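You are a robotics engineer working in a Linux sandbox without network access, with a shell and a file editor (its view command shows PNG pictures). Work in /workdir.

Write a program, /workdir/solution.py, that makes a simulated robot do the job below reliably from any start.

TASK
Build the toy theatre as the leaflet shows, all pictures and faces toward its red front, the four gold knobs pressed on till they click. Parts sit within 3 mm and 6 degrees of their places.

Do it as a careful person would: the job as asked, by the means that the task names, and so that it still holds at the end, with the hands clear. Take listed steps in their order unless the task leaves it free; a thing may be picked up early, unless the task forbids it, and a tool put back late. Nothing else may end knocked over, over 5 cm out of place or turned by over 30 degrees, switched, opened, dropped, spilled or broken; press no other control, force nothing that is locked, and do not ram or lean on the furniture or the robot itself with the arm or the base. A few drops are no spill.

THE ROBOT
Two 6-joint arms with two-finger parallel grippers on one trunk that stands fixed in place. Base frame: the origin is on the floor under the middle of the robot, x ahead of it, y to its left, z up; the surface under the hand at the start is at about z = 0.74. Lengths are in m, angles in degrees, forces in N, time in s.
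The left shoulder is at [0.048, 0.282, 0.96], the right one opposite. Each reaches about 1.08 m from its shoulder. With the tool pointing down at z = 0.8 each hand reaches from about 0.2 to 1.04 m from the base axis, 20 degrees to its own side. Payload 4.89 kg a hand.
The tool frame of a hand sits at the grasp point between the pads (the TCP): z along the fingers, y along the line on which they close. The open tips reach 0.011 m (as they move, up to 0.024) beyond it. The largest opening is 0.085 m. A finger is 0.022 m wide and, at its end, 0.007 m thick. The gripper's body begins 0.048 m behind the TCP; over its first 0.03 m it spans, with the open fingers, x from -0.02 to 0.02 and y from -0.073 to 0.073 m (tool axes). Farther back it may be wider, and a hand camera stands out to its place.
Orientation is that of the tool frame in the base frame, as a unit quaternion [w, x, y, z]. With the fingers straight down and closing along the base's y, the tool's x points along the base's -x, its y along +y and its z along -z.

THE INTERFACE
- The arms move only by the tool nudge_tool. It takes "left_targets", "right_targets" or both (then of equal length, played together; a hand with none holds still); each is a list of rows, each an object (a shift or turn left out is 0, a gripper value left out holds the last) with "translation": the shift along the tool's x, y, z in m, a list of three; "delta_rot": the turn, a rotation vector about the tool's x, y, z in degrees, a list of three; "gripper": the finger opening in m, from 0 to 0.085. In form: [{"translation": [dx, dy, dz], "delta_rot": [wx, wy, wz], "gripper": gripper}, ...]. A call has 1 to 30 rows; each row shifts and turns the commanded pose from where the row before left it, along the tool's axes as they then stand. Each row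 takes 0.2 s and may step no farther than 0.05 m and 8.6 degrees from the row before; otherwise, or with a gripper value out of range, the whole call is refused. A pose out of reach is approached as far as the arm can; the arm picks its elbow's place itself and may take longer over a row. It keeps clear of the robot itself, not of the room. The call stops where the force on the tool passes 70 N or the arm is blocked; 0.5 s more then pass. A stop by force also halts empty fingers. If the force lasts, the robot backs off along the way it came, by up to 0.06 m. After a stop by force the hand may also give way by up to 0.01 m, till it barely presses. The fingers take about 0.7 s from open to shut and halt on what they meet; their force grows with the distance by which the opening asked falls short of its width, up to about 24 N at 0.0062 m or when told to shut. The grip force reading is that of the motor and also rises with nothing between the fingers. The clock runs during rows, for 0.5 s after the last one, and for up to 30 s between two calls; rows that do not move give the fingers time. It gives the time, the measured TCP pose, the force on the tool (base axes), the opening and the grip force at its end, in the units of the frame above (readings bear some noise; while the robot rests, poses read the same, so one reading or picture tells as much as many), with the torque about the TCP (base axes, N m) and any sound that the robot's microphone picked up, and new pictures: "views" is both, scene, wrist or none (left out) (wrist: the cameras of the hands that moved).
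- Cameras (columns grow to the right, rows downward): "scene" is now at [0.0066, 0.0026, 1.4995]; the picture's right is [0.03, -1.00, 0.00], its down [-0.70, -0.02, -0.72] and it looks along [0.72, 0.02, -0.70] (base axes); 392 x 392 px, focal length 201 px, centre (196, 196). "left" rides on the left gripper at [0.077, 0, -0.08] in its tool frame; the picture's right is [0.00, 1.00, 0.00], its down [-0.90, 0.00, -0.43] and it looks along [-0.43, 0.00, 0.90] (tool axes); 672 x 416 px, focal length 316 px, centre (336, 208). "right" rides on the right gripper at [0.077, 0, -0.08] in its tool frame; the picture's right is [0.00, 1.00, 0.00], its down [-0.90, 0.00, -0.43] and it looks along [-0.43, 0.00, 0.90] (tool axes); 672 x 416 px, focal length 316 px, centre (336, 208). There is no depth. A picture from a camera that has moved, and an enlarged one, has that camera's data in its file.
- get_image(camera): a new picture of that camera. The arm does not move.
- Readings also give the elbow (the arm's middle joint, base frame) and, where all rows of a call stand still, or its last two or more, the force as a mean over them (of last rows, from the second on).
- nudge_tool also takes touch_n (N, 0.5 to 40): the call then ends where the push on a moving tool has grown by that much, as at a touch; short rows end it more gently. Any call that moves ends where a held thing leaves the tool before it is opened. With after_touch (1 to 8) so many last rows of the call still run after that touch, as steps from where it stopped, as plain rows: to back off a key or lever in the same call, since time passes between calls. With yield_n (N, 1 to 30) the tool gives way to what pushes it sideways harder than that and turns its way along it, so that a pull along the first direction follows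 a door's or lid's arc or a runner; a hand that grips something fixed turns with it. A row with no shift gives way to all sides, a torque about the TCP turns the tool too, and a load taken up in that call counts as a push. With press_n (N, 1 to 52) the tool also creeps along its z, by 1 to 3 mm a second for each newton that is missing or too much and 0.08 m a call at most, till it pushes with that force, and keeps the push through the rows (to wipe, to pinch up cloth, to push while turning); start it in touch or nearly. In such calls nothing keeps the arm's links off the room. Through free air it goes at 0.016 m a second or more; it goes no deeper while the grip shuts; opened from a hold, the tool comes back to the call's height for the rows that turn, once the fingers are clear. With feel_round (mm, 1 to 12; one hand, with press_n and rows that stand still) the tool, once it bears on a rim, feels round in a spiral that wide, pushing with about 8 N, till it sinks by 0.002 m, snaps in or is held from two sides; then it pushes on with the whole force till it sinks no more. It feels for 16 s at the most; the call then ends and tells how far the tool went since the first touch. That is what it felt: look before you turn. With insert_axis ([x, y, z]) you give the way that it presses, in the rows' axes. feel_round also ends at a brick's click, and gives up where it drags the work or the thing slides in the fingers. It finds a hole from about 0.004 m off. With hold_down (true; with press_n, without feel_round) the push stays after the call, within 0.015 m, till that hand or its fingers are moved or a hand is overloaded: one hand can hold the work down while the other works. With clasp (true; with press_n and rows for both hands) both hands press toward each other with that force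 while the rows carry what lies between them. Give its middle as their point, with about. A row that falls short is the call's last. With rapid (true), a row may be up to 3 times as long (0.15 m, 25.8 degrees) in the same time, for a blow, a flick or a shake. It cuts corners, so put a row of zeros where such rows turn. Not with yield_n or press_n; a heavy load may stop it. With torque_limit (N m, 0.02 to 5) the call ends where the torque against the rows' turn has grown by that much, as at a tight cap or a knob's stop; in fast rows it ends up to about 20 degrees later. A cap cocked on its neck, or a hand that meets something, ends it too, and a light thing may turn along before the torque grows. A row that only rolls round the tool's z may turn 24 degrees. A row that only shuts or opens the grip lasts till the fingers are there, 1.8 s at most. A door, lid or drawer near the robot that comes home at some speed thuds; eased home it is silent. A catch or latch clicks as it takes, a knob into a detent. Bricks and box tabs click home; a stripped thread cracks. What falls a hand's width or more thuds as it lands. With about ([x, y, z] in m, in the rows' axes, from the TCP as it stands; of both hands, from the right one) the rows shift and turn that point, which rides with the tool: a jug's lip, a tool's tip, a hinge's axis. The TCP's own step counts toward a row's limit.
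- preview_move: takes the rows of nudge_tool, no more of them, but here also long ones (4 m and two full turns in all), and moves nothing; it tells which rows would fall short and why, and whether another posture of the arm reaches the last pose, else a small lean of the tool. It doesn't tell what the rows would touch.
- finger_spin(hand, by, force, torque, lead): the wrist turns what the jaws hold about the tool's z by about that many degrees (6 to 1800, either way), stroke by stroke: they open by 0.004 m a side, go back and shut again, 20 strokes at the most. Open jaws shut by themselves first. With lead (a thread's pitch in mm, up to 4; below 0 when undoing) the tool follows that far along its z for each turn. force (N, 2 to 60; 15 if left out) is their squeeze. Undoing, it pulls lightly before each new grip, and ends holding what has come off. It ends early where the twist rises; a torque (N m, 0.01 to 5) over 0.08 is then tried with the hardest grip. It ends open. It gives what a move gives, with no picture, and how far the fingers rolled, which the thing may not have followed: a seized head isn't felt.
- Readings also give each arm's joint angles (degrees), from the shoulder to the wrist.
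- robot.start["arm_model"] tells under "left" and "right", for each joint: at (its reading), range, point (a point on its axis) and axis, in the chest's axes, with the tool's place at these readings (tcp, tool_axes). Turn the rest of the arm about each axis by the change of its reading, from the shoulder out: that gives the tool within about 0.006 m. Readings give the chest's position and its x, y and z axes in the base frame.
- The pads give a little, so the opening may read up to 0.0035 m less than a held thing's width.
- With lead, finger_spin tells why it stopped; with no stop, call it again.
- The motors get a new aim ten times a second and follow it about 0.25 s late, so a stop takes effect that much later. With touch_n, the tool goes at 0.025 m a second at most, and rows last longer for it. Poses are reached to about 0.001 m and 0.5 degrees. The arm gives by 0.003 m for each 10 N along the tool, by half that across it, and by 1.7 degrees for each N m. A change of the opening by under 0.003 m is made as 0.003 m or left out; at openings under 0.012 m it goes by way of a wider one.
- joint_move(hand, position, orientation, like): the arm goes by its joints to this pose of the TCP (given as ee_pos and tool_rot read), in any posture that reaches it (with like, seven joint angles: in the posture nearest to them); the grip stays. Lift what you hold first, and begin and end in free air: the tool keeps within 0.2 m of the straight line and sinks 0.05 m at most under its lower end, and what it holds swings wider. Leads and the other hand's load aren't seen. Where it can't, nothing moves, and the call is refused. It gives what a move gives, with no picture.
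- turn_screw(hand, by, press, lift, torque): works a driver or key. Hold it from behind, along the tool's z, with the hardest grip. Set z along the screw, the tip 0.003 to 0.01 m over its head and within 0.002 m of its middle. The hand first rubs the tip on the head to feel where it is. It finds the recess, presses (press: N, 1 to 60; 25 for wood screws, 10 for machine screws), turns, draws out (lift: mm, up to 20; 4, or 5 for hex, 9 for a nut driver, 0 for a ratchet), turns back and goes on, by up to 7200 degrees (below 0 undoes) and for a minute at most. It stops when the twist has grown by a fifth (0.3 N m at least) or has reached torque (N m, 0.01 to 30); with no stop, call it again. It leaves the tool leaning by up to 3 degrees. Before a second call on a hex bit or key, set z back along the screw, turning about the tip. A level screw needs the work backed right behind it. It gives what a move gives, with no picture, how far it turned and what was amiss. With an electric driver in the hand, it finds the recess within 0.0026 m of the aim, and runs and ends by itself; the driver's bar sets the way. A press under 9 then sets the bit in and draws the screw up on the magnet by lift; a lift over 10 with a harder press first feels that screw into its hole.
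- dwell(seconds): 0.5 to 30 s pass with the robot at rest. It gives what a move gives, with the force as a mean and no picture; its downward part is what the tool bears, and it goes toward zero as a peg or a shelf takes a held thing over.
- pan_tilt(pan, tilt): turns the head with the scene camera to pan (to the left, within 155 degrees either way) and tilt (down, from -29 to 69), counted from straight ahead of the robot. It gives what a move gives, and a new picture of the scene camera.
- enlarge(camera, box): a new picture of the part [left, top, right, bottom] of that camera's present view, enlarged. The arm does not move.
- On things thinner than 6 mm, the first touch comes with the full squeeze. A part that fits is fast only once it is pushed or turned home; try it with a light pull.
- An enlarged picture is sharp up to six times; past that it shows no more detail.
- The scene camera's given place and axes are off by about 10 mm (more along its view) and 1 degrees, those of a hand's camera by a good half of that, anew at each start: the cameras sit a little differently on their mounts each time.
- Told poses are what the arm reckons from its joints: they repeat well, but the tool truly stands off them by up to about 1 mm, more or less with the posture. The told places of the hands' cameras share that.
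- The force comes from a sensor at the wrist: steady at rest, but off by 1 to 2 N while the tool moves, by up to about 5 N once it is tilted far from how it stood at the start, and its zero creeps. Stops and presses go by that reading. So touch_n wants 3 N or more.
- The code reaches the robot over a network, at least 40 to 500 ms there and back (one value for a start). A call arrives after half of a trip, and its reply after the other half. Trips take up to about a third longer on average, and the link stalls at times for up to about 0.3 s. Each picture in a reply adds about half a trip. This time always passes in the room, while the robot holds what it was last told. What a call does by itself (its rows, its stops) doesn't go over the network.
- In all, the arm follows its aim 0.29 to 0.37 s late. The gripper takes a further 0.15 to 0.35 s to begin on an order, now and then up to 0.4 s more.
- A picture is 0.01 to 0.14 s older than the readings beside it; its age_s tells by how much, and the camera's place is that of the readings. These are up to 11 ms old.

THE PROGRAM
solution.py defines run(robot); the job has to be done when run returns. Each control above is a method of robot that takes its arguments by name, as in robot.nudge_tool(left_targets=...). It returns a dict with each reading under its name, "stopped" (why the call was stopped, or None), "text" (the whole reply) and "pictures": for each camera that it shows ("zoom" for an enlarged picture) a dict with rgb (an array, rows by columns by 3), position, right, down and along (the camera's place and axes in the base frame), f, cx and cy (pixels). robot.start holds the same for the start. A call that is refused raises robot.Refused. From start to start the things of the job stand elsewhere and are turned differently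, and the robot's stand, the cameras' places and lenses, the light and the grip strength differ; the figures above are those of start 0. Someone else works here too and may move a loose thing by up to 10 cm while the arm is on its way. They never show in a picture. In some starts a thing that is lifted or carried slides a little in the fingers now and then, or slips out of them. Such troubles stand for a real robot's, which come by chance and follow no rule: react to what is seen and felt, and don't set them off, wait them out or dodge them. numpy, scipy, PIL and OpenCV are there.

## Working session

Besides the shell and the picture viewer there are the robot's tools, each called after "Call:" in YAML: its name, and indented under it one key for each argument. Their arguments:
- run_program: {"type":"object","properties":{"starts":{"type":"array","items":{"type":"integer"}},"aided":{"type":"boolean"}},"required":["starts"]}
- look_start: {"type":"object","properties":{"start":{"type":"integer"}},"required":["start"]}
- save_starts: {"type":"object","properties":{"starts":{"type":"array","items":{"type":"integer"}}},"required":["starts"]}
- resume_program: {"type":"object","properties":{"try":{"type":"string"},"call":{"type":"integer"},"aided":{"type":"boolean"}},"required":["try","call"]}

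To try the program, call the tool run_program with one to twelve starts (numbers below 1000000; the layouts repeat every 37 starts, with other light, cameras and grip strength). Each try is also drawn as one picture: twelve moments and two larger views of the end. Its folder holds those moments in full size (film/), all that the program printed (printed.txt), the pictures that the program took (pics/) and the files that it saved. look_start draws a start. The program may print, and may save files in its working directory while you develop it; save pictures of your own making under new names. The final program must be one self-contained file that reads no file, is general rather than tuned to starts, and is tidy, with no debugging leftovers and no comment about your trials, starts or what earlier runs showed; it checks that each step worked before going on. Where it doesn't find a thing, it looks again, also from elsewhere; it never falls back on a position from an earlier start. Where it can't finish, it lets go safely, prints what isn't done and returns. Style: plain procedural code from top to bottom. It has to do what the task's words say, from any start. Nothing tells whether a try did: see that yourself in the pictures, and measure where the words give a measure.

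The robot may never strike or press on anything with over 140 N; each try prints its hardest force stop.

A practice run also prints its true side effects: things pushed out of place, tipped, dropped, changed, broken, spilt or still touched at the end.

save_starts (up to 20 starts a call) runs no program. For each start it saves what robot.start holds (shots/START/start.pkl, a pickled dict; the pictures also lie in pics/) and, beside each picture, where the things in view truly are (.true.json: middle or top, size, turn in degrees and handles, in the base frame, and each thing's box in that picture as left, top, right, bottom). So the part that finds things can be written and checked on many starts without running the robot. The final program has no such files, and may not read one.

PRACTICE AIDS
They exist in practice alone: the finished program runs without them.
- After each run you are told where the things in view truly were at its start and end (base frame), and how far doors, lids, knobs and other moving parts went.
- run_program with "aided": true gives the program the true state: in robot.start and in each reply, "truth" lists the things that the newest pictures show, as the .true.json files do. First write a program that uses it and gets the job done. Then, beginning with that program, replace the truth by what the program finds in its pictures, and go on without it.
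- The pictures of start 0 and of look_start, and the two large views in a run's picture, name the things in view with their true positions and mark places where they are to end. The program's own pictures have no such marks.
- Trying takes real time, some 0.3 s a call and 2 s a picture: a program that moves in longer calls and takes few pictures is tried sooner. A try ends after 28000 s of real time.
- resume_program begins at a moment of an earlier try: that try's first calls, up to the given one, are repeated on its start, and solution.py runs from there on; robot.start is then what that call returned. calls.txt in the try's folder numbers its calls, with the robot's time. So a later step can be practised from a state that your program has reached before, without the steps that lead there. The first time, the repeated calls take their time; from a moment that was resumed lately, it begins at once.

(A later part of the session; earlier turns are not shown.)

```bash
cd /workdir; cat src/f_skills.py
```

```text
# ---------------------------------------------------------------- measuring at the stage

PADS = shift(z=0.012)
IN_HAND = [(slid, 0.3, slid, 0.3, turned, 0.3) for slid, turned in ((0.6, 0.5), (3, 2.5), (9, 9))]
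IN_SEAT = (0.8, 0.8, 3, 1.5, 1.5, 1)
SWAY = {"post": (0.3, 0.3, 0.2, 0.5, 0.5, 0), **{name: (0.7, 0.7, 0.2, 0.2, 0.1, 0.3) for name in ("gable", "back bar")}}
ASIDE = ((0, 0), (0, 0), (1.3, 0), (-1.3, 0), (0, 1.3), (0, -1.3), (2, 1), (-2, -1), (-1, 2), (1, -2))


def camera_doubts(views):
    """The first view is that of the working hand; the others are tied to it through the stage."""
    return [unknown((0.3, 0.3, 0.4, 0.05, 0.05, 0.05) if view is views[0] else (0.8, 0.8, 0.8, 0.15, 0.15, 0.15),
                    views=[view]) for view in views]


def supports(label):
    return [sitter(post) for post in SEATS[label]["on"]]


def measure(name, label, views, spreads, pivot=np.eye(4)):
    """Fits the stage, the part and what it goes on to the pictures; returns the part's likeness.

    The part is looked for within each of the spreads; a wider one has to fit clearly better to be believed.
    """
    frame = [n for n in riders("stage") if kind_of(n) in SWAY and n != name and supports(label)]
    fits = [seek("stage", views, pose_of("stage"), (k, k, 0, 0, 0, k / 3), others=frame) for k in (0.8, 2.5)]
    pose, score = fits[int(fits[1][1] > fits[0][1] + 0.04)]
    if score < 0.45:
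        raise RuntimeError("the stage is not where it was")
    relocate("stage", pose)
    unknowns, found = [unknown((1.5, 1.5, 0, 0, 0, 0.5), riders("stage")), *camera_doubts(views)], []
    for view in views:
        change = seek("stage", [view], pose, (0.7, 0.7, 0, 0, 0, 0.1), others=frame)[0] @ inverse(pose)
        found += [matches(view, n, change @ pose_of(n), 4) for n in ("stage", *frame)]
    for slack in (6, 2):
        solve(found, unknowns, slack)
    for post in supports(label):
        things[post]["pose"] = seek(post, views, pose_of(post), np.multiply(SWAY["post"], 0.7))[0]
    unknowns += [unknown(SWAY[kind_of(n)], [n]) for n in frame]
    fits = [seek(name, views, pose_of(name), spread, pivot) for spread in spreads]
    sizes = np.array([sum(template(view, name, pose, 60)["size"] for view in views) + 1 for pose, _ in fits])
    best = np.argmax([score for _, score in fits] * np.minimum(sizes / sizes[0] + 0.1, 1) - 0.05 * np.arange(len(fits)))
    things[name]["pose"] = fits[best][0]
    adjust(views, [name, "stage", *frame], [unknown(spreads[min(best, 1)], [name], pivot=pivot), *unknowns], (4, 3))
    return seen(name, views)


def watched(name):
    """The point that the second camera aims at and the size of its picture."""
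    form = shape_of(name)
    return carry(pose_of(name), form["middle"] * 0.5), max(0.13, 1.7 * form["radius"])


def doubt(name, label, views):
    """How far off (mm) the part's foot may be once it is measured in these views; its size in the first tells little."""
    sheets = [template(view, n, pose_of(n), 90) for view in views for n in (name, "stage", *supports(label))]
    own = sheets[0]["view"] = dict(views[0])
    found = [{**s, "pixels": project(s["view"], carry(pose_of(s["name"]), s["points"]))} for s in sheets if len(s["points"])]
    errors = solve(found, [unknown((3, 3, 3, 2, 2, 2), [name]), unknown((0.3, 0.3, 3, 0, 0, 0), views=[own]),
                           *camera_doubts(views)], 2, rounds=1)[0]
    half = shape_of(name)["corners"][:, 0].max() * 17.5 * (kind_of(name) not in ROUND)
    return length(errors * [1, 1, 0.5, 0.3, 0.3 + 0.5 * half, half])


def lookout(hand, name, label, stay=True):
    """Brings the idle hand to where its camera shows best how the part stands to its seat."""
    idle, (target, size) = other(hand), watched(name)
    here, around, own = hands[idle]["tool"], obstacles(idle), framing(hand, hands[hand]["tool"], target, 1.0)
    options = []
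    for tool in [here, *[view_from(target, *way) for way in itertools.product((0.3, 0.4), range(0, 360, 20), (30, 50, 65))]]:
        if ((stay or length((tool - here)[:3, 3]) > 0.1) and reaches(idle, tool, 0.01) and abs(posture(idle, tool)[1]) < 200 and lowest(tool, 0) > TRAVEL_FLOOR
                and clearance(idle, tool, hands[idle]["opening"], around) > 0.025):
            view = framing(idle, tool, target, size)
            own["grippers"] = view["grippers"]
            options.append((doubt(name, label, [own, view]) * (0.8 if tool is here else 1), tool))
    for _, tool in sorted(options, key=lambda option: option[0])[:12]:
        if tool is here or route(idle, tool, 30):
            if tool is not here:
                travel(idle, tool, make_way=False)
            return fingers(idle, 0)


def both_views(hand, name):
    return [photo(hand), photo(other(hand), *watched(name))]


def misfit(name, label):
    """How a part stands to its seat: sideways and upward (mm, at its worst end), tilt and turn (degrees)."""
    off = inverse(seat_pose(label)) @ pose_of(name)
    round_one, half = kind_of(name) in ROUND, shape_of(name)["corners"][:, 0].max()
    ends = carry(off, np.outer((-1, 1), (0 if round_one else half, 0, 0)))
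    spin = abs(wrap(heading(off)))
    return (1000 * length(off[:2, 3]), 1000 * ends[:, 2].max(), tilt(off),
            0 if round_one else min(spin, 180 - spin) if name in EITHER_WAY else spin)


# ---------------------------------------------------------------- taking and placing

def look_at(hand, name, loose=3):
    """Checks from close by that a thing is still there, and takes over its exact place."""
    view, pose = photo(hand), pose_of(name)
    if in_rack(name):
        pose, spread = upright(pose), (1.5, 1.5, 0.3, 0.3 if kind_of(name) == "post" else 2.5, 0.3, 0.5)
    elif things[name].get("on"):
        spread = IN_SEAT
    else:
        spread = (loose, loose, 0, 0, 0, 0 if kind_of(name) in ROUND and tilt(pose) < 10 else loose / 2)
    level = inverse(pose) @ shift(*pose[:3, 3]) @ turn(z=heading(pose) * (tilt(pose) < 10))
    pose, score = seek(name, [view], pose, spread, level)
    if score < 0.5:
        raise RuntimeError(f"the {name} is not where it was")
    relocate(name, pose)
    adjust([view], [name], [unknown(np.array(spread) / 2, riders(name), pivot=level)], (4, 3))


def gripping(hand, width):
    return max(width - 3.8, 1.2) < 1000 * hands[hand]["opening"] < width + 3


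def take_hold(plan):
    """Comes down on a thing and shuts the fingers on it."""
    if "hand" not in plan:
        raise RuntimeError("no hand has room and reach for the move")
    hand, name, hold, width = (plan[key] for key in ("hand", "name", "hold", "width"))
    tool = pick_pose(name, width) @ inverse(hold)
    fingers(hand, openings(width)[0])
    if ease(hand, tool, openings(width)[0], 0.05, obstacles(hand, [name])) < 0.9:
        park(other(hand))
    travel(hand, shift(z=rise_over(name, tool)) @ tool)
    look_at(hand, name)
    come_down(hand, pick_pose(name, width) @ inverse(hold))
    fingers(hand, 0)
    if not gripping(hand, width):
        raise RuntimeError(f"the fingers missed the {name}")
    relocate(name, pick_pose(name, width))
    hands[hand]["plan"] = plan


def centre_load(hand):
    """The pads centre what they hold: it can only slide and turn in their plane."""
    state = hands[hand]
    slip = inverse(PADS) @ state["hold"] @ inverse(state["plan"]["hold"]) @ PADS
    slip = shift(slip[0, 3], 0, slip[2, 3]) @ turn(y=rotation_of(slip)[1])
    state["hold"] = state["rest"] = PADS @ slip @ inverse(PADS) @ state["plan"]["hold"]
    things[state["load"]]["pose"] = state["tool"] @ state["hold"]


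def pick_up(plan):
    take_hold(plan)
    hand, name = plan["hand"], plan["name"]
    hands[hand].update(load=name, hold=inverse(hands[hand]["tool"]) @ pose_of(name))
    things[name].update(on=None, seat=None, done=False)
    centre_load(hand)
    stopped = slide(hand, (0, 0, 0.02), 0.003) or slide(hand, (0, 0, 0.015), 0.008)
    if stopped or not gripping(hand, plan["width"]):
        raise RuntimeError(stopped or f"the {name} slipped out")


def let_go(hand):
    """Opens the fingers and draws them up, clear of the thing's top."""
    state = hands[hand]
    state["load"] = None
    fingers(hand, openings(state["plan"]["width"])[1])
    rise(hand, max(0.045, top_of(state["plan"]["name"]) + 0.015 - lowest(state["tool"], 0)))


def measure_held(hand, label):
    state, name = hands[hand], hands[hand]["load"]
    if not gripping(hand, state["plan"]["width"]):
        raise RuntimeError(f"the {name} slipped out")
    spreads = np.multiply(IN_HAND, (1, 1, 1, 1, 0.2 if kind_of(name) == "knob" else 0.5 if name in PEGS else 1, 1))
    things[name]["pose"] = state["tool"] @ state["rest"]
    if measure(name, label, both_views(hand, name), spreads, inverse(state["rest"]) @ PADS) < 0.4:
        raise RuntimeError(f"the {name} is not seen in the hand")
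    hold = state["hold"] = inverse(state["tool"]) @ pose_of(name)
    if length(carry(hold, shape_of(name)["corners"]) - carry(state["rest"], shape_of(name)["corners"])).max() > 0.002:
        centre_load(hand)
        state["hold"] = hold


def line_up(hand, label, height, aside):
    """Holds the part that high over its seat; returns how far it had to be moved sideways."""
    goal, name, hold = seat_pose(label), hands[hand]["load"], hands[hand]["hold"]
    off = inverse(goal) @ pose_of(name)
    spin = heading(off) if kind_of(name) in ROUND else 180 * (abs(heading(off)) > 90)
    goal = goal @ mm(*aside) @ shift(z=height) @ turn(z=spin)
    if not reaches(hand, goal @ inverse(hold), 0.001):
        raise RuntimeError(f"the {name} is out of reach as it is held")
    moved = length((goal - pose_of(name))[:2, 3])
    settle(hand, goal @ inverse(hold), hold[:3, 3])
    return moved


def height_over(name, label):
    return pose_of(name)[2, 3] - seat_pose(label)[2, 3]


def push_down(hand, force, **options):
    send(hand, [{}] * 8, press_n=force, insert_axis=(-hands[hand]["tool"][2, :3]).tolist(), **options)


def insert(hand, label):
    """Carries the held part over its seat, lines it up by both cameras and lowers it in."""
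    name, depth, away = hands[hand]["load"], SEATS[label]["depth"], inverse(hands[hand]["hold"])
    around, opening = obstacles(hand, idle=parking(other(hand))), openings(hands[hand]["plan"]["width"])[1]
    sight = (seat_pose(label)[:3, 3] - shoulder(other(hand))) * [1, 1, 0]
    tool = max((pose @ away for pose in alike(kind_of(name), seat_pose(label))),
               key=lambda tool: ease(hand, tool, opening, 0.05, around) - 0.0003 * abs(posture(hand, tool)[1])
               + 0.3 * (kind_of(name) == "knob") * (abs(tool[:3, 0] @ sight) + 0.1 * tool[:3, 0] @ sight) / length(sight))
    travel(hand, shift(z=depth + 0.028) @ tool)
    lookout(hand, name, label)
    measure_held(hand, label)
    link["heard"] = ""
    for aside in ASIDE:
        for _ in range(3):
            line_up(hand, label, depth + 0.003, aside)
            measure_held(hand, label)
            if line_up(hand, label, depth + 0.003, aside) < 0.0016:
                break
        slide(hand, (0, 0, -height_over(name, label)), 0.001, touch_n=7)
        if height_over(name, label) > depth - 0.003 and kind_of(name) != "post" and not supports(label):
            push_down(hand, 8, feel_round=3)
        felt = height_over(name, label)
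        measure_held(hand, label)
        if max(felt, misfit(name, label)[1] / 1000) < depth - 0.004:
            return
        rise(hand, depth + 0.005 - height_over(name, label))
    raise RuntimeError(f"the {name} did not go in")


def check_seated(hand, name, label):
    """Looks whether the part, now let go, sits in its place."""
    expected = inverse(pose_of("stage")) @ shift(z=-height_over(name, label)) @ pose_of(name)
    spread = np.multiply(IN_SEAT, (1, 1, 1, 0.3, 0.3, 0) if kind_of(name) == "knob" else 1)
    for attempt in range(3):
        things[name].update(on="stage", pose=pose_of("stage") @ expected)
        if attempt:
            lookout(hand, name, label, stay=False)
        score = measure(name, label, both_views(hand, name), [spread * (0.6, 0.6, 0.2, 0.6, 0.6, 0.6), spread * 2])
        aside, up, lean, spin = misfit(name, label)
        if score > 0.5 and aside < 2.8 and up < 3.5 and lean < 5.5 and spin < 5:
            break
    else:
        raise RuntimeError(f"the {name} does not sit right")
    if supports(label):
        things[name]["pose"] = shift(z=-height_over(name, label)) @ upright(pose_of(name))
    things[name].update(seat=label, done=name not in PEGS and (kind_of(name) != "knob" or clicked()))


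def clicked():
    return "snap" in link["heard"] or "click" in link["heard"]


def press_knob(name):
    """Pushes on the knob's top with the shut fingers, harder and harder, until it clicks."""
    top, around = shift(*carry(pose_of(name), np.array([0, 0, 0.02]))), {h: obstacles(h, [name], parking(other(h))) for h in hands}
    options = [(hand, top @ turn(z=spin) @ turn(y=lean) @ DOWN @ shift(z=-fingertip(0)))
               for hand in hands for spin in ALL_ROUND for lean in LEANS[:7]]
    hand, tool = max(options, key=lambda o: ease(*o, 0, 0.03, around[o[0]]) - (tilt(o[1] @ DOWN) / 35) ** 2
                     - 0.001 * length(rotation_of(inverse(hands[o[0]]["tool"]) @ o[1])) - length((hands[o[0]]["tool"] - o[1])[:3, 3]))
    fingers(hand, 0)
    travel(hand, shift(z=0.02) @ tool)
    come_down(hand, shift(z=0.008) @ tool)
    link["heard"] = ""
    slide(hand, (0, 0, -0.015), 0.001, touch_n=5)
    if abs(hands[hand]["tool"][2, 3] - tool[2, 3]) > 0.0055:
        raise RuntimeError(f"the {name} was not felt on its post")
    for force in (15, 25, 35, 45, 52, 52):
        if not clicked():
            push_down(hand, force)
    rise(hand, 0.03)
    if not clicked():
        raise RuntimeError(f"the {name} did not click")


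# ---------------------------------------------------------------- turning the dolls

def facing(name, view):
    """The doll's heading by its three white buttons, or None if the picture does not show them."""
    foot = pose_of(name)[:3, 3]
    angles = math.atan2(*(view["camera"][:3, 3] - foot)[1::-1]) + np.radians(np.arange(-75, 75.1, 0.5))
    heights = np.arange(1, 31, 0.25)
    radii = np.interp(heights, (14, 29), (12.3, 9.6))[:, None]
    skin = np.stack([radii * np.cos(angles), radii * np.sin(angles), heights[:, None] + 0 * angles], -1) / 1000
    colours = cv2.remap(view["image"] * hands[view["hand"]]["white"], project(view, foot + skin).astype(np.float32),
                        None, cv2.INTER_LINEAR)
    white = colours.min(2) / (colours.max(2) + 20)
    out = np.hypot(*np.meshgrid(np.radians(np.arange(-17, 17.1, 0.5)) * 11.6, np.arange(-3.5, 3.6, 0.25)))
    disc, ring = out < 2.1, (out > 2.3) & (out < 3.5)
    fit = cv2.filter2D(white, -1, disc / disc.sum() - ring / ring.sum())
    fits = np.stack([fit[np.abs(heights - z) <= 2, 30:-30] for z in (9, 16, 23)])
    row, column = np.unravel_index(fits.sum(0).argmax(), fits.shape[1:])
    if fits[:, row, column].min() < 0.08 or fits[:, row, column].mean() < 0.16:
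        return None
    return math.degrees(angles[30 + column]) + 90


def turn_to_front(name):
    """Finds a doll's buttons from above and turns it on its peg, by the head, until it faces the front."""
    def at_head(angle, up=0.0):
        place = carry(pose_of(name), np.array([0, 0, 0.033 + fingertip(0.02) + up]))
        return shift(*place) @ turn(z=heading(pose_of("stage")) + angle + 90) @ DOWN

    def look(angle):
        angle = min((a for a in range(-180, 180, 5) if reaches(hand, at_head(a, 0.045), 0.003)),
                    key=lambda a: abs(wrap(a - angle)))
        travel(hand, at_head(angle, 0.045))
        view = photo(hand, middle_of(name), 0.075)
        things[name]["pose"], score = seek(name, [view], pose_of(name), (1, 1, 0.2, 0.3, 0.3, 0))
        adjust([view], [name], [unknown((1, 1, 0.2, 0.5, 0.5, 0), [name])], (8, 5))
        if score < 0.35:
            raise RuntimeError(f"the {name} is not on its peg")
        return facing(name, view)

    def stroke_is_free(first, last):
        ends = [coordinates(hand, at_head(angle)) for angle in (first, last)]
        return abs(ends[0][5] - ends[1][5]) < abs(first - last) + 5 and all(
            reaches(hand, tool, 0.003) and clearance(hand, tool, 0.032, around) > 0.003
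            for tool in [at_head(first), *between(*ends, 1, 12)])

    hand = max(hands, key=lambda h: min(max(posture(h, at_head(a, 0.045))[0] for a in (0, 90)), 0.02) - 0.01 * parked(h))
    if max(posture(hand, at_head(a, 0.045))[0] for a in (0, 90)) < 0.004:
        raise RuntimeError(f"the {name} is out of reach")
    park(other(hand))
    fingers(hand, 0.032)
    around = obstacles(hand, [name])
    for _ in range(6):
        found = next((f for f in map(look, (0, 90, 180, -90, 45, 135, -135, -45)) if f is not None), None)
        if found is None:
            raise RuntimeError(f"the {name}'s buttons were not found")
        off = wrap(found - heading(pose_of("stage")))
        if abs(off) < 2:
            return
        strokes = [(last + off * share, last) for share in (1, 0.5, 0.25) for last in sorted(range(-180, 180, 15), key=abs)]
        first, last = next((stroke for stroke in strokes if stroke_is_free(*stroke)), (None, None))
        if first is None:
            raise RuntimeError(f"no room to turn the {name}")
        travel(hand, at_head(first, 0.045))
        come_down(hand, at_head(first))
        fingers(hand, 0)
        glide(hand, hands[hand]["tool"] @ turn(z=first - last))
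        fingers(hand, 0.032)
        rise(hand, 0.045)
    raise RuntimeError(f"the {name} does not face the front")
```

```bash
cd /workdir; cat src/g_room.py src/y_main.py src/z_debug.py dev/x_drop.py dev/lg.py dev/lib.py
```

```text
# ---------------------------------------------------------------- bringing things within reach

RACK_PULL = 0.041
HANDLES = {"left rack": ("hill",), "right rack": ("post 2", "post 3")}


def cloud_of(name, pose=None):
    return carry(pose_of(name) if pose is None else pose, shape_of(name)["cloud"])


def nearest(points, places):
    """How far each place is from the nearest of the points, seen from above and counted up to 0.1 m."""
    return np.minimum(cKDTree(points[:, :2]).query(places[..., :2], distance_upper_bound=0.1)[0], 0.1)


def swept(name, way):
    return np.concatenate([cloud_of(name) + k * way for k in np.linspace(0, 1, 5)])


def on_the_table(name):
    return kind_of(name) in GRIPS and name != "stage" and not things[name].get("on")


def free_spots(name, reserved):
    """Standing poses on the table with room for the thing and for a hand to take it again, the best first."""
    points = np.concatenate([reserved, *[cloud_of(n) for n in things if n != name]])
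    places = PLAN[::5, ::5][on_table(PLAN[::5, ::5], 0.025)]
    reach = np.sort([length(places - shoulder(hand)[:2]) for hand in hands], 0)
    worth = np.minimum(nearest(points, places) / 0.04, nearest(points[points[:, 2] > TABLE + 0.07], places) / 0.085)
    worth = np.minimum(worth, 1) - 0.3 * length(places - pose_of(name)[:2, 3]) + 0.2 * (reach[1] < 0.88)
    worth -= 10 * np.maximum(reach[0] - 0.86, 0)
    angles = np.radians(np.arange(0, 360, 360 if kind_of(name) in ROUND else 10))
    half = shape_of(name)["corners"][:, 0].max()
    line = np.linspace(-half, half, 13)[:, None, None] * np.stack([np.cos(angles), np.sin(angles)], 1)
    foot = places[:, None, None] + line
    room = (nearest(points, foot) * on_table(foot, 0.018)).min(1)
    worth = np.where(room > 0.022, worth[:, None] + 8 * np.minimum(room, 0.04), -9)
    spots = []
    while len(spots) < 3 and worth.max() > 0.4:
        place, angle = np.unravel_index(worth.argmax(), worth.shape)
        spots.append(shift(*places[place], TABLE) @ turn(z=math.degrees(angles[angle])))
        worth[length(places - places[place]) < 0.05] = -9
    return spots


def put_down(hand, goal):
    """Sets what the hand holds on the table."""
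    name, tool = hands[hand]["load"], goal @ inverse(hands[hand]["hold"])
    travel(hand, shift(z=0.035) @ tool)
    if not touch_down(hand, 0.039):
        raise RuntimeError(f"the {name} was not felt on the table")
    things[name]["pose"] = shift(z=TABLE - pose_of(name)[2, 3]) @ upright(pose_of(name))
    let_go(hand)
    look_at(hand, name)


def set_aside(name, spots):
    for place in spots:
        plan = plan_carry(name, [place @ turn(z=spin) for spin in (ALL_ROUND if kind_of(name) in ROUND else BY_FACES)])
        if "hand" in plan:
            pick_up(plan)
            return put_down(plan["hand"], plan["goal"])
    raise RuntimeError(f"no place to set the {name} aside")


def drag(base, handle, way):
    """Slides the stage by its middle peg, or a rack by a part that stands in it."""
    plan = plan_carry(handle, [shift(*way) @ pick_pose(handle, GRIPS[kind_of(handle)][0]["width"])], riders(base))
    take_hold(plan)
    hand, before = plan["hand"], hands[plan["hand"]]["tool"]
    stopped = slide(hand, way, 0.003, touch_n=14)
    relocate(base, shift(*(hands[hand]["tool"] - before)[:2, 3]) @ pose_of(base))
    let_go(hand)
    look_at(hand, base, 5)
    if stopped:
        raise RuntimeError(f"the {base} does not slide")


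def best_reach(kind, poses, sides, most, rise_by=0.05):
    """The most reach to spare that one grasp with so much lean leaves at a part's seat and, with less margin, its source."""
    return max(min(spare_reach(hand, pose @ inverse(poses[0]) @ tool, rise_by) + 0.007 * k for k, pose in enumerate(poses))
               for grasp in grasps(kind, lambda width: poses[0], most) if grasp["cost"] < 0.5
               for tool in grasp["tools"][::3 if kind in ROUND else 1] for hand in sides)


def reach_at_stage(way, most):
    """The least reach to spare at the seats, with the stage shifted that way and the tool leaning so far at most."""
    spares = []
    for kind, pose in ((s["kind"], shift(*way) @ pose_of("stage") @ s["pose"]) for s in SEATS.values()):
        if kind in PEGS:
            spares.append(best_reach(kind, [pose], hands, 0, 0.09))
        elif kind in ("post", "knob", "gable", "back bar"):
            spares.append(best_reach(kind, [pose], ["right"] if kind == "post" else hands, most))
        else:
            sources = [pick_pose(name, 4) for name in things if kind_of(name) == kind]
            spares += [best_reach(kind, [pose, source], hands, most) for source in sources]
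    return min(spares)


def way_is_free(base, way):
    fixed = np.concatenate([cloud_of(n) for n in things if n != base and not things[n].get("on") and not on_the_table(n)])
    foot = carry(pose_of(base), shape_of(base)["corners"]) + way
    low = fixed[fixed[:, 2] < TABLE + 0.03]
    return (on_table(foot[:, :2], 0.006).all()
            and nearest(low, swept(base, way)).min() > min(0.008, nearest(low, cloud_of(base)).min()) - 0.001)


def rack_comfort(rack, way):
    """How well the rack's parts, and dolls far behind it, can be taken with the rack shifted that way."""
    pose = pose_of(rack)
    relocate(rack, shift(*way) @ pose)
    reach = min(best_reach(kind_of(name), [pick_pose(name, GRIPS[kind_of(name)][0]["width"])], hands, 12)
                for name in riders(rack)[1:])
    dolls = [plan_carry(name, [pose_of(name)])["worth"] for name in PEGS if name in things
             and 0.95 < length(pose_of(name)[:2, 3] - shoulder(rack.split()[0])[:2]) and length((pose_of(name) - pose)[:2, 3]) < 0.3
             and pose_of(name)[0, 3] > pose[0, 3]]
    relocate(rack, pose)
    return min(reach / 0.012, 1) + 0.1 * min(reach / 0.04, 1) + sum(min(worth, 0.2) for worth in dolls)


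def plan_drags():
    """Which of the racks and the stage have to come nearer, by which handle and how far; they are shifted in thought."""
    drags = []
    for rack in [rack for rack in IN_RACK if not things[rack].get("dragged")]:
        lines = {handle: (pose_of(handle) - pose_of(rack))[:3, 3] * [1, 1, 0] for handle in HANDLES[rack]}
        options = [(rack, handle, carry(turn(z=angle), line / length(line) * RACK_PULL))
                   for handle, line in lines.items() for angle in (0, 12, -12, 24, -24)]
        options = [(rack, None, np.zeros(3)), *[option for option in options if way_is_free(rack, option[2])]]
        best = max(options, key=lambda option: rack_comfort(rack, option[2]) + 0.2 * (option[1] is None))
        if best[1]:
            drags.append((*best, swept(rack, best[2])))
            relocate(rack, shift(*best[2]) @ pose_of(rack))
    for _ in range(2):
        if reach_at_stage(np.zeros(3), 24) < 0.012:
            ways = [np.array([-x, y, 0]) for x in np.arange(0, 0.2, 0.015) for y in np.arange(-0.08, 0.081, 0.02)]
            way = min((way for way in ways if way_is_free("stage", way)), default=np.zeros(3),
                      key=lambda way: 0.1 * length(way) - min(reach_at_stage(way, 12), 0.015))
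            if length(way) > 0.005:
                drags.append(("stage", "stage", way, swept("stage", way)))
                relocate("stage", shift(*way) @ pose_of("stage"))
    return drags


def theatre_site():
    return np.concatenate([cloud_of("stage") + [0, 0, up] for up in (0, 0.15)])


def make_room():
    """Pulls what is too far away nearer, after clearing away the loose parts that would be in the way."""
    kept = {name: dict(state) for name, state in things.items()}
    drags = plan_drags()
    lanes = np.concatenate([theatre_site(), *[lane for *_, lane in drags]])
    loose = [name for name in things if on_the_table(name)]
    in_the_way = [name for name in loose if drags and nearest(lanes, cloud_of(name)).min() < 0.008]
    for label, place in SEATS.items():
        name = next((n for n in things if kind_of(n) == place["kind"] and not things[n].get("seat")), None)
        if name in loose and name not in [*PEGS, *in_the_way] and plan_carry(name, [pose_of(name)])["worth"] < 0.2:
            in_the_way.append(name)
        if name:
            things[name].update(pose=pose_of("stage") @ place["pose"], on="stage", seat=label)
    things.update(kept)
    for name in sorted(in_the_way, key=lambda n: -shape_of(n)["radius"]):
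        set_aside(name, free_spots(name, lanes))
    for base, handle, way, _ in drags:
        things[base]["dragged"] = True
        drag(base, handle, way)


def put_in(label):
    """Fetches the part for a seat, by way of a better place on the table if it has to, and seats it."""
    if not any(state["load"] for state in hands.values()):
        plan = plan_seat(label)
        name, pose = plan["name"], pose_of(plan["name"])
        if on_the_table(name) and (plan["worth"] < 0.25 or plan["width"] != GRIPS[kind_of(name)][0]["width"]):
            spots = []
            for things[name]["pose"] in free_spots(name, theatre_site()):
                if plan_carry(name, alike(kind_of(name), seat_pose(label)))["worth"] > plan["worth"] + 0.25:
                    spots.append(pose_of(name))
            things[name]["pose"] = pose
            if spots:
                set_aside(name, spots)
                plan = plan_seat(label)
        pick_up(plan)
    hand = next(hand for hand in hands if hands[hand]["load"])
    name = hands[hand]["load"]
    insert(hand, label)
    let_go(hand)
    check_seated(hand, name, label)
# ---------------------------------------------------------------- the job

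def clear_hands():
    """After a mishap: forgets what a hand no longer holds, and draws both hands up and away."""
    for hand, state in hands.items():
        if state["load"] and not gripping(hand, state["plan"]["width"]):
            del things[state["load"]]
            state["load"] = None
        if lowest(state["tool"], state["opening"], load_of(hand)) < TABLE + 0.22:
            if not state["load"]:
                fingers(hand, min(state["opening"] + 0.008, 0.085))
            rise(hand, 0.06)


def look_again():
    views = overview()
    for name in ("stage", *IN_RACK):
        pose, score = seek(name, best_views(name, views, pose_of(name), 5), pose_of(name), (4, 4, 0, 0, 0, 1.5))
        if score > 0.55:
            relocate(name, pose)
        else:
            find_standing(name, views)
    for name in [name for name in things if on_the_table(name) and name not in (s["load"] for s in hands.values())]:
        del things[name]
    for name in SEARCHES:
        if name not in things:
            find_standing(name, views)
    sort_bars(views)


def work_on(label):
    if not sitter(label):
        put_in(label)
    name = sitter(label)
    if not things[name]["done"]:
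        (turn_to_front if name in PEGS else press_knob)(name)
        things[name]["done"] = True


def persist(step, *arguments):
    """Runs a step; after a mishap it looks over the table again and has another go."""
    for attempt in range(4):
        try:
            if attempt:
                clear_hands()
                look_again()
            return step(*arguments)
        except (RuntimeError, link["robot"].Refused) as mishap:
            print("Mishap:", mishap)
    raise RuntimeError("given up")


def run(robot):
    wake(robot)
    survey()
    persist(make_room)
    for label in SEATS:
        try:
            persist(work_on, label)
        except RuntimeError:
            if any(state["load"] for state in hands.values()):
                return
    for hand in hands:
        park(hand)
import pickle, time, traceback, base64, zlib
_log=open("log.txt","w"); _n={"calls":0,"t":0,"pic":0,"depth":0}
def L(*a): _log.write(f"[{_n['calls']} {_n['t']:.0f} {time.process_time():.0f}] "+" ".join(str(x) for x in a)+"\n"); _log.flush()
def _f(x,d=1): return np.round(np.array(x,float),d).tolist()
class _Robot:
    def __init__(s,r): s.r=r; s.start=r.start; s.Refused=r.Refused
    def __getattr__(s,k):
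        def call(**kw):
            rep=getattr(s.r,k)(**kw); _n["calls"]+=1; _n["t"]=rep.get("time_s",_n["t"])
            if "truth" in rep and rep.get("pictures"): _n["truth"]=_n.get("truth",[])[-5:]+[rep["truth"]]
            if "feel_round" in kw: L("   feel",[l.split(":")[-1] for l in rep["text"].splitlines() if "first touch" in l],(rep.get("stopped") or "").split(":")[1:2]); return rep
            heard=[l for l in rep["text"].splitlines() if "heard" in l]
            if rep.get("stopped") or heard:
                h="left" if "left_targets" in kw else "right"
                L("   stop:",(rep.get("stopped") or "").replace("stopped in ","").replace(" hand)",")")[:44],heard,_f(rep.get(h+"_ee_pos",0),4),_f(rep.get(h+"_contact_force",0)))
            return rep
        return call
def _draw(view,names):
    im=view["image"].copy()
    for n in names:
        sh=template(view,n,pose_of(n),150)
        for q in project(view,carry(pose_of(n),sh["points"])):
            cv2.circle(im,(int(round(q[0]*16)),int(round(q[1]*16))),8,(0,255,255) if n==names[0] else (255,0,255),-1,cv2.LINE_8,4)
    return im
def _save(tag,views,names):
    global chance
    keep=chance; chance=np.random.default_rng(0)
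    cv2.imwrite(f"o{_n['calls']:04d}_{tag.replace(' ','')}.jpg",np.hstack([_draw(v,names) for v in views])[:,:,::-1]); chance=keep
def _slim(v): return {**{k:v[k] for k in ("hand","told","camera","f","centre","image")},"grippers":[([k for k,g in gripper_shapes.items() if g is f][0]/1000,t) for f,t in v["grippers"]]}
def _state(): return {"things":{k:dict(v) for k,v in things.items()},"hands":{h:{k:v for k,v in s.items() if k!="view"} for h,s in hands.items()},"link":{k:v for k,v in link.items() if k not in("robot","views")}}
def _wrap(name,before=None,after=None):
    f=globals()[name]
    def g(*a,**k):
        c=before(*a,**k) if before else None
        try: r=f(*a,**k)
        except RuntimeError as e:
            if not getattr(e,"told",0): L("!!",name,e); e.told=1
            raise
        if after: after(r,c,*a,**k)
        return r
    globals()[name]=g
def _m_before(name,label,views,spread,pivot=np.eye(4)):
    pickle.dump({**_state(),"views":[_slim(v) for v in views],"args":(name,label,spread,pivot)},open(f"m{_n['calls']:04d}.pkl","wb"))
    return pose_of(name),pose_of("stage")
def _m_after(r,c,name,label,views,spread,pivot=None):
    off=inverse(seat_pose(label))@pose_of(name); d=inverse(c[0])@pose_of(name); s=inverse(c[1])@pose_of("stage")
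    L(f"  meas {r:.2f} off",_f(off[:3,3]*1000),_f(rotation_of(off@turn(z=-heading(off)*(kind_of(name) in ROUND)))),"chg",_f(d[:3,3]*1000),_f(rotation_of(d)),"stage",_f([*s[:2,3]*1000,heading(s)]))
    _save(name,views,[name,"stage",*supports(label)])
_wrap("measure",_m_before,_m_after)
_last={}
_wrap("photo",None,lambda r,c,*a,**k:_last.update(view=r))
def _l_after(r,c,hand,name,*a):
    d=inverse(c)@pose_of(name); L(f"  look {seen(name,[_last['view']]):.2f}",_f(d[:3,3]*1000),_f(rotation_of(d))); _save("look"+name,[_last["view"]],[name])
_wrap("look_at",lambda h,n,*a:pose_of(n),_l_after)
_wrap("take_hold",lambda p:"hand" in p and L(" plan",p["name"],p["hand"],f"lean {tilt(p['hold']@DOWN):.0f} worth {p['worth']:.2f}"),lambda r,c,p:L("  grip",_f(hands[p["hand"]]["opening"]*1000),_f(hands[p["hand"]]["force"])))
def _p_before(label):
    L("==",label); pickle.dump(_state(),open(f"s{_n['calls']:04d}.pkl","wb"))
_wrap("work_on",_p_before)
_wrap("make_room",lambda:_p_before("room"))
_wrap("look_again",lambda:L("-- look again"),lambda r,c:L("   missing",[n for n in [*SEARCHES,*IN_RACK["left rack"],*IN_RACK["right rack"]] if n not in things]))
_wrap("drag",lambda b,h,w:L(" drag",b,h,_f(w*1000)))
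_wrap("put_down",lambda h,g:L(" put down",_f(g[:2,3],3),_f(heading(g))))
def _f_after(r,c,name,view):
    L("  facing",None if r is None else _f(wrap(r-heading(pose_of("stage"))))); _save("face"+name,[view],[name])
    pickle.dump({**_state(),"views":[_slim(view)],"args":(name,)},open(f"f{_n['calls']:04d}.pkl","wb"))
_wrap("facing",None,_f_after)
_wrap("overview",None,lambda r,c,*a:pickle.dump({**_state(),"views":[_slim(v) for v in r],"truth":_n.get("truth")},open(f"v{_n['calls']:04d}.pkl","wb")))
for _k in ("travel","insert","check_seated","pick_up","press_knob","turn_to_front","set_aside","put_in","clear_hands","survey","send"): _wrap(_k)
_run=run
def run(robot):
    if RESUME:
        S=pickle.loads(zlib.decompress(base64.b64decode(RESUME))); _n["calls"]=S["calls"]
        def _wake(r):
            things.update(S["things"]); link.update(S["link"],robot=r)
            for h in hands: hands[h].update(S["hands"][h],view={"f":316.3,"centre":np.array([335.5,207.5]),"image":np.zeros((416,672,3),np.uint8),"hand":h})
        globals().update(wake=_wake,survey=lambda:None)
        globals()["SEATS_ALL"]=dict(SEATS)
    try: _run(_Robot(robot))
    except Exception: L(traceback.format_exc()); import builtins; builtins.print("TRACEBACK")
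    L("end"); pickle.dump(_state(),open("end.pkl","wb"))
def print(*a): L("print",*a)
_insert=insert; _D={}
def _record(name,where):
    clear_hands(); V=overview(); ov=len(V)
    for hand,state in hands.items():
        n=0
        for bearing,slant in ((0,12),(70,35),(-70,35),(150,30),(0,40),(-150,30)):
            pose=drawn_in(hand,view_from(np.array([*where[:2],TABLE+.02]),.36,bearing*state["side"],slant))
            if n<3 and route(hand,pose,17):
                travel(hand,pose); V.append(photo(hand)); n+=1
        park(hand)
    pickle.dump({**_state(),"views":[_slim(v) for v in V],"name":name,"where":where},open(f"d{_n['calls']:04d}.pkl","wb"))
def insert(hand,label):
    if not _D:
        rng=_D["rng"]=np.random.default_rng(int(abs(hands["left"]["true"][0,3])*1e7)); K=list(SEATS)
        _D["drop"]=set(rng.choice(K[:10],3,replace=False))|set([rng.choice(K[10:14],2,replace=False),K[14:16],rng.choice(K[16:],2,replace=False),rng.choice(K[16:],2,replace=False)][rng.integers(4)])
        L("drops",sorted(map(str,_D["drop"])))
    if label not in _D["drop"]: return _insert(hand,label)
    name=hands[hand]["load"]; away=inverse(hands[hand]["hold"]); around=obstacles(hand,idle=parking(other(hand)))
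    park(other(hand))
    tool=max((p@away for p in alike(kind_of(name),seat_pose(label))),key=lambda t:ease(hand,t,.02,.05,around)-0.0003*abs(posture(hand,t)[1]))
    stops=route(hand,shift(z=SEATS[label]["depth"]+.028)@tool); ends=[coordinates(hand,p) for p in (hands[hand]["tool"],*stops)]
    path=[p for a,b in zip(ends,ends[1:]) for p in between(a,b,.04,8)]; k=int(_D["rng"].uniform(.05,1)*len(path))+1
    rows=rows_along([hands[hand]["tool"],*path[:k]]); send(hand,rows); where=middle_of(name); hands[hand]["load"]=None
    fingers(hand,hands[hand]["opening"]+.012); del things[name]; L(" dropped",name,_f(where,3),k,len(path))
    _record(name,where); raise StopIteration
def turn_to_front(name): pass
def _run(robot):
    wake(robot); survey(); persist(make_room)
    for label in SEATS:
        if not all(map(sitter,SEATS[label]["on"])) or "knob" in label and not (sitter("gable") and sitter("back bar")): continue
        for attempt in range(2):
            try:
                if attempt: clear_hands(); look_again()
                work_on(label); break
            except StopIteration: break
            except RuntimeError as e: print(e)
        if any(s["load"] for s in hands.values()): break
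    for hand in hands: park(hand)
"""lg.py RUN [label-regex | -s] : segments with trouble (or a one-line summary per seat with -s)"""
import sys,glob,re
def segs(f):
    out=[]
    for l in open(f).read().splitlines():
        if '] == ' in l or not out: out.append([])
        out[-1].append(l)
    return out
def short(l):
    l=re.sub(r'^\[(\d+) \d+ \d+\] +',r'\1 ',l); l=re.sub(r'-?0\.0\b','0',l); l=l.replace(', ',' ').replace(': the force on the tool','F').replace(': the force on the too','F').replace('[] ','')
    return re.sub(r'\[([^\]]*)\]',r'\1|',l)
if __name__=='__main__':
  for d in sorted(glob.glob(f'/workdir/runs/{sys.argv[1]}*')):
    S=segs(d+'/log.txt'); print('#',d.split('/')[-1],S[-1][-1][:60])
    if len(sys.argv)<3 or sys.argv[2]=='-s':
        row=[]
        for s in S:
            t='\n'.join(s); n=s[0].split('== ')[-1]; stops=len(re.findall('stop: row',t)); bad=re.findall(r'\[(\d+) [^\n]*!! \S+ ([^\n]*)',t)
            ms=re.findall(r'meas (\S+)',t); thud='thud' in t
            if bad or thud or stops>('knob' in n) or len(ms)>6 or 'Traceback' in t or 'drag' in t or 'put down' in t:
                row.append(f"  {s[0].split()[0][1:]} {n}: {len(ms)} meas, {stops} stops"+(' THUD' if thud else '')+(' drag' if ' drag' in t else '')+(' relay' if 'put down' in t else '')+''.join(f' !!{c} {b[:50]}' for c,b in bad)+(' TRACEBACK' if 'Traceback' in t else ''))
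        print('\n'.join(row))
    else:
        for s in S:
            if re.search(sys.argv[2],s[0]): print('\n'.join(map(short,s)))
import pickle,sys,time,glob,os
os.environ.setdefault('OMP_NUM_THREADS','1')
for _f in sorted(glob.glob('/workdir/src/[a-y]_*.py')): exec(compile(open(_f).read(),_f,'exec'))
np.set_printoptions(precision=3,suppress=True,linewidth=170)
STARTS=[0,1,2,3,6,7,9,12,13,14,16,18]
def load(s):
    d=pickle.load(open(f'/workdir/runs/013_start{s}/data.pkl','rb'))
    things.clear()
    for h in hands.values(): h['true']=np.eye(4); h['white']=np.ones(3,np.float32)
    for v in d['views']: v['grippers']=[(gripper(o),t) for o,t in v['grippers']]
    return d['views'],d['truth']
PAL=np.array([[160,160,160],[230,170,80],[255,0,0],[255,120,200],[130,0,200],[0,80,255],[0,180,0],[0,0,0]],np.uint8)
def draw(view,names,sc=1,crop=None):
    im=cv2.resize(view['image'],None,fx=sc,fy=sc,interpolation=cv2.INTER_CUBIC); allp=[]
    for n in names:
        sh=template(view,n,pose_of(n),600)
        p=(project(view,carry(pose_of(n),sh['points']))+.5)*sc-.5; allp.append(p)
        for q,w in zip(p,sh['weight']):
            cv2.circle(im,(int(round(q[0]*16)),int(round(q[1]*16))),10 if sc>1 else 4,(0,255,255) if w>.5 else (255,255,0),-1,cv2.LINE_8,4)
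    if crop:
        c=np.concatenate(allp); c=(c.min(0)+c.max(0))/2 if len(c) else np.array([0,0])
        im=cv2.getRectSubPix(im,crop,(float(round(c[0]))+.5*(1-crop[0]%2),float(round(c[1]))+.5*(1-crop[1]%2)))
    return im
def sheet(ims,cols,f='/workdir/pics/m.png',sc=1):
    ims=list(ims); h=max(i.shape[0] for i in ims); w=max(i.shape[1] for i in ims)
    ims=[cv2.copyMakeBorder(i,0,h-i.shape[0],0,w-i.shape[1],0) for i in ims]
    while len(ims)%cols: ims.append(ims[0]*0)
    m=np.vstack([np.hstack(ims[i:i+cols]) for i in range(0,len(ims),cols)])
    if sc!=1: m=cv2.resize(m,None,fx=sc,fy=sc,interpolation=cv2.INTER_AREA)
    cv2.imwrite(f,m[:,:,::-1])
def loadcal(s):
    V,T=load(s); P,H=pickle.load(open('/workdir/dev/cal13.pkl','rb'))[s]
    for h in hands: hands[h]['true'],hands[h]['white']=H[h]
    for v in V: v['camera']=v['told']@hands[v['hand']]['true']
    things['stage']={'pose':P}
    return V,T
def offsets(m):
    "per matched point: local point, local 3D shift (mm, in the local xy plane or z) that explains the miss"
    v=m['view']; P=pose_of(m['name']); X=carry(P,m['points']); miss=((m['pixels']-project(v,X))*m['across']).sum(1)
    g=np.stack([((project(v,X+1e-6*P[:3,k])-project(v,X))*m['across']).sum(1) for k in range(3)],1)*1e3
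    return m['points']*1000,miss,g,m['weight']
NAMES={'toadstool flat':'toadstool','hill flat':'hill','fir tree flat':'fir','apple tree flat':'apple tree','castle backdrop':'backdrop','curtain flat':'curtain','theatre post':'post','star gable':'gable','back bar':'back bar','post knob':'knob','theatre stage':'stage'}
def kind_true(t):
    if t['name']=='peg doll': return {55:'queen',64:'wizard',52:'green doll'}[round(max(t['size'])*1000)]
    return NAMES.get(t['name'])
def from_truth(T):
    n={}
    for t in T:
        k=kind_true(t)
        if k is None or k=='stage': continue
        name=k
        if k in('curtain','post','knob'): n[k]=n.get(k,0)+1; name=f'{k} {n[k]}'
        things[name]={'pose':shift(*t['centre'])@turn(z=t['yaw'])@shift(*-SHAPES[k]['middle'])}
    things['left rack']={'pose':pose_of('hill')@mm(0,40,-6)}
    c=np.mean([pose_of(f'post {i}')[:3,3] for i in (1,2,3,4)],0)
    things['right rack']={'pose':shift(c[0],c[1],TABLE)@turn(z=heading(pose_of('post 1')))@mm(0,40,0)}
def ortho(V,z,x0=.2,x1=1.35,y0=-.75,y1=.75,res=.002):
    P=np.stack(np.meshgrid(np.arange(x1,x0,-res),np.arange(y1,y0,-res),[z],indexing='ij'),-1)[:,:,0]
    acc=0;W=1e-6
    for v in V:
        p=project(v,P); w=in_frame(v,p)*(lookup(develop(v)['labels'],p)!=DARK)*((v['camera'][2,3]-z)/length(P-v['camera'][:3,3]))**12
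        acc=acc+cv2.remap(v['image'],p.astype(np.float32),None,1)*w[...,None]; W=W+w
    return (acc/W[...,None]).astype(np.uint8)
def loadm(f):
    d=pickle.load(open(f,'rb')); things.clear(); things.update(d['things']); link.update(d['link'])
    for h in hands: hands[h].update(d['hands'][h])
    for v in d.get('views',[]): v['grippers']=[(gripper(o),t) for o,t in v['grippers']]
    return d.get('views'),d.get('args')
def F(x,d=1): return ' '.join(f'{v:5.{d}f}' for v in np.ravel(x))
def state(f):
    S=pickle.load(open(f if f[0]=='/' else '/workdir/runs/'+f,'rb')); things.clear(); things.update(S['things']); link.update(S['link'])
    for h in hands: hands[h].update(S['hands'][h]); hands[h].setdefault('view',{"f":316.3,"centre":np.array([335.5,207.5]),"image":np.zeros((416,672,3),np.uint8),"hand":h})
    for v in S.get('views',[]): v['grippers']=[(gripper(o),t) for o,t in v['grippers']]
    return S
```

```bash
cd /workdir/dev; python3 lg.py 020 | cut -c1-230; nproc; free -g
```

```text
# 020_start0 [120 246 35] end
  84 queen: 0 meas, 0 stops !!97 the left hand fell short
  116 queen: 0 meas, 0 stops !!118 the left hand fell short
# 020_start1 [402 764 53] end
  315 backdrop: 10 meas, 3 stops !!385 the backdrop is out of reach as it is held
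  402 backdrop: 0 meas, 0 stops !!402 no free way for the left hand
# 020_start12 [107 258 38] end
  36 room: 0 meas, 2 stops drag relay
  97 wizard: 0 meas, 0 stops TRACEBACK
# 020_start13 [431 912 71] end
  86 queen: 5 meas, 1 stops
  378 back right post: 2 meas, 0 stops !!398 the post 1 is not seen in the hand
  417 back right post: 3 meas, 0 stops !!429 the post 1 is not seen in the hand
# 020_start14 [671 1233 80] end
  61 wizard: 0 meas, 0 stops THUD
  244 fir: 4 meas, 1 stops
  296 right curtain: 31 meas, 0 stops !!479 the curtain 2 did not go in
  498 right curtain: 31 meas, 0 stops !!669 the curtain 2 did not go in
# 020_start16 [504 1045 83] end
  36 room: 0 meas, 2 stops drag relay
  122 wizard: 0 meas, 0 stops relay !!136 the wizard was not felt on the table
  171 queen: 0 meas, 0 stops THUD
  465 back right post: 0 meas, 0 stops !!478 the stage is not where it was
  497 back right post: 0 meas, 0 stops !!502 the stage is not where it was
# 020_start18 [182 443 60] end
  36 room: 0 meas, 2 stops drag relay
  86 green doll: 0 meas, 0 stops relay !!97 the green doll was not felt on the table
  118 green doll: 0 meas, 0 stops THUD
  173 queen: 0 meas, 0 stops TRACEBACK
# 020_start3 [141 297 44] end
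  36 room: 0 meas, 1 stops drag relay
  61 green doll: 0 meas, 0 stops !!73 the left hand fell short
  132 queen: 0 meas, 0 stops TRACEBACK
# 020_start6 [417 735 64] end
  59 wizard: 0 meas, 0 stops THUD
  339 back left post: 0 meas, 0 stops THUD
  383 back right post: 0 meas, 0 stops !!394 the left hand fell short
  413 back right post: 0 meas, 0 stops !!415 the left hand fell short
# 020_start7 [125 286 37] end
  36 room: 0 meas, 3 stops drag relay
  97 green doll: 0 meas, 0 stops !!107 no free way for the right hand
  125 green doll: 0 meas, 0 stops !!125 no free way for the right hand
# 020_start9 [518 975 76] end
  100 queen: 0 meas, 0 stops THUD
  475 gable: 0 meas, 0 stops THUD
2
               total        used        free      shared  buff/cache   available
Mem:               3           0           3           0           0           3
Swap:              0           0           0
```

```bash
cd /workdir/dev; python3 lg.py 020_start18 "green doll" | cut -c1-200; python3 lg.py 020_start16 "wizard" | cut -c1-200; python3 lg.py 020_start1/ "backdrop"| cut -c1-200;  sed -n '/== backdrop/,$p' ../runs/020_start1/log.txt | cut -c1-200; tail -12 ../runs/020_start0/log.txt | cut -c1-250; sed -n '95,98p;117,119p' ../runs/020_start0/calls.txt | cut -c1-400
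```

```text
# 020_start18 [182 443 60] end
86 == green doll
86 plan green doll left lean 0 worth 0.50
89 look 0.81 1.5 0.2 0| 0 0 0|
93 grip 19.2 0.2 -0.4 1.4|
95 put down 0.665 0.11| 0
97 !! put_down the green doll was not felt on the table
97 print the green doll was not felt on the table
100 -- look again
118 missing |
118 == green doll
118 drops 'apple tree' 'back left post' 'front left post' 'green doll' 'queen'|
120 stop:  'heard: thud thud'| 0.5236 0.254 1.046| 0.1 0 0.6|
120 dropped green doll 0.523 0.254 1.012| 3 13
# 020_start16 [504 1045 83] end
122 == wizard
122 plan wizard right lean 24 worth 0.31
126 look 0.93 0.8 -1.1 0| 0 0 0|
130 grip 20.4 -0.8 -1.5 -0.6|
132 put down 0.665 0.11| 0
136 !! put_down the wizard was not felt on the table
136 print the wizard was not felt on the table
137 -- look again
154 missing |
154 == wizard
158 meas 0.80 off -2.1 3.4 40.2| -0.3 -0.3 0| chg 0 -0.1 0.1| 0.3 0.4 0.1| stage -0.2 -0.6 -0.2|
163 meas 0.80 off -0.4 -0.2 14.1| 0.1 0.2 0| chg 0.2 0.3 -0.1| 0.4 0.3 -0.1| stage -0.1 0 0|
167 meas 0.82 off -0.3 0 -0.2| 0.3 0.4 0| chg 0.3 0.1 -0.3| 0.2 0.1 -0.2| stage 0.1 0.2 0|
171 meas 0.86 off -0.2 -0.1 -0.2| -0.4 -0.3 0| chg -0.2 0.5 -0.2| 0.5 0.9 0.2| stage 0 -0.4 0|
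[315 605 43] == backdrop
[315 605 43]  plan backdrop left lean 0 worth 0.97
[318 610 43]   look 0.68 [-0.2, -3.9, -0.0] [1.9, 0.0, 0.1]
[322 620 43]   grip 4.1 [2.6, 0.0, 1.5]
[329 635 44]   meas 0.89 off [-1.6, -0.2, 43.0] [-0.4, 0.1, -0.6] chg [-0.9, -0.0, 1.0] [-0.0, 0.2, 0.1] stage [0.3, 0.3, 0.0]
[334 640 45]   meas 0.83 off [1.2, 0.3, 18.4] [0.4, -0.5, 0.5] chg [-0.0, 0.3, 0.8] [0.2, -0.0, 0.1] stage [0.3, -0.4, 0.0]
[337 645 45]    stop: row 6 (left): the force on the tool changed  [] [0.7978, 0.0734, 0.8852] [-0.8, 0.8, 1.7]
[338 662 45]    feel [' [0.0001, 0.0007, -0.0039]'] []
[340 662 45]   meas 0.87 off [9.4, -0.3, 14.3] [-0.3, -6.5, -0.1] chg [11.6, -0.3, 2.5] [-0.1, -6.9, -0.1] stage [0.3, -0.1, -0.1]
[347 669 46]   meas 0.82 off [0.8, -0.8, 18.1] [0.1, -0.6, -0.2] chg [0.0, -0.1, 0.2] [0.0, -0.1, -0.0] stage [-0.6, 0.5, 0.1]
[351 675 46]    stop: row 7 (left): the force on the tool changed  [] [0.8004, 0.0742, 0.8836] [-1.1, -0.3, 1.5]
[352 692 46]    feel [' [0.0, 0.0007, -0.0057]'] []
[354 692 47]   meas 0.86 off [8.6, -0.4, 11.5] [-0.0, -6.8, -0.3] chg [9.7, -0.4, 1.5] [-0.1, -6.0, 0.5] stage [1.1, 1.7, -0.6]
[361 699 47]   meas 0.81 off [1.9, 0.1, 17.9] [0.3, -0.5, -0.6] chg [0.3, -0.3, -0.3] [-0.0, -0.2, 0.1] stage [0.0, -0.2, -0.0]
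[364 704 47]    stop: row 6 (left): the force on the tool changed  [] [0.8065, 0.076, 0.8821] [-1.4, -0.4, 1.4]
[365 722 47]    feel [' [-0.0002, -0.0051, -0.0058]'] []
[367 722 48]   meas 0.85 off [9.9, -0.6, 11.4] [2.8, -6.7, -0.2] chg [9.2, 0.5, 1.3] [0.4, -5.9, -0.3] stage [0.9, 1.6, -0.4]
[374 728 49]   meas 0.85 off [1.1, 1.0, 17.8] [-0.8, -0.5, 0.0] chg [0.8, -0.8, 0.2] [-0.3, -0.1, 0.0] stage [0.1, -2.4, 0.5]
[379 733 49]   meas 0.84 off [0.4, 0.3, 17.0] [0.4, -1.3, 0.1] chg [2.6, -0.3, 0.5] [-0.0, -1.3, -0.0] stage [-0.1, 0.3, 0.0]
[385 738 50]   meas 0.83 off [0.6, -0.4, 17.3] [-0.1, -1.0, 0.0] chg [2.4, -0.1, -0.0] [-0.0, -1.3, -0.0] stage [0.2, -0.0, 0.0]
[385 738 50] !! insert the backdrop is out of reach as it is held
[385 738 50] print the backdrop is out of reach as it is held
[385 738 50] -- look again
[402 764 53]    missing ['green doll', 'fir', 'apple tree']
[402 764 53] == backdrop
[402 764 53] !! travel no free way for the left hand
[402 764 53] print no free way for the left hand
[402 764 53] end
[84 158 26] == queen
[84 158 27]  plan queen right lean 12 worth 0.94
[87 166 28]   look 0.90 [0.4, -0.9, 0.0] [0.0, 0.0, 0.0]
[92 179 28]   grip 23.6 [0.6, 0.2, 0.3]
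[97 197 29] !! travel the left hand fell short
[97 197 29] print the left hand fell short
[98 199 29] -- look again
[116 223 33]    missing []
[116 223 33] == queen
[118 238 34] !! travel the left hand fell short
[118 238 34] print the left hand fell short
[120 246 35] end
95 187.6 s nudge_tool
96 195.4 s nudge_tool
97 196.7 s nudge_tool
98 199.3 s nudge_tool
117 231.1 s nudge_tool
118 237.5 s nudge_tool
119 240.2 s nudge_toolTraceback (most recent call last):
  File "/workdir/dev/lg.py", line 14, in <module>
    S=segs(d+'/log.txt'); print('#',d.split('/')[-1],S[-1][-1][:60])
  File "/workdir/dev/lg.py", line 5, in segs
    for l in open(f).read().splitlines():
             ~~~~^^^
NotADirectoryError: [Errno 20] Not a directory: '/workdir/runs/020_start1/calls.txt/log.txt'
```

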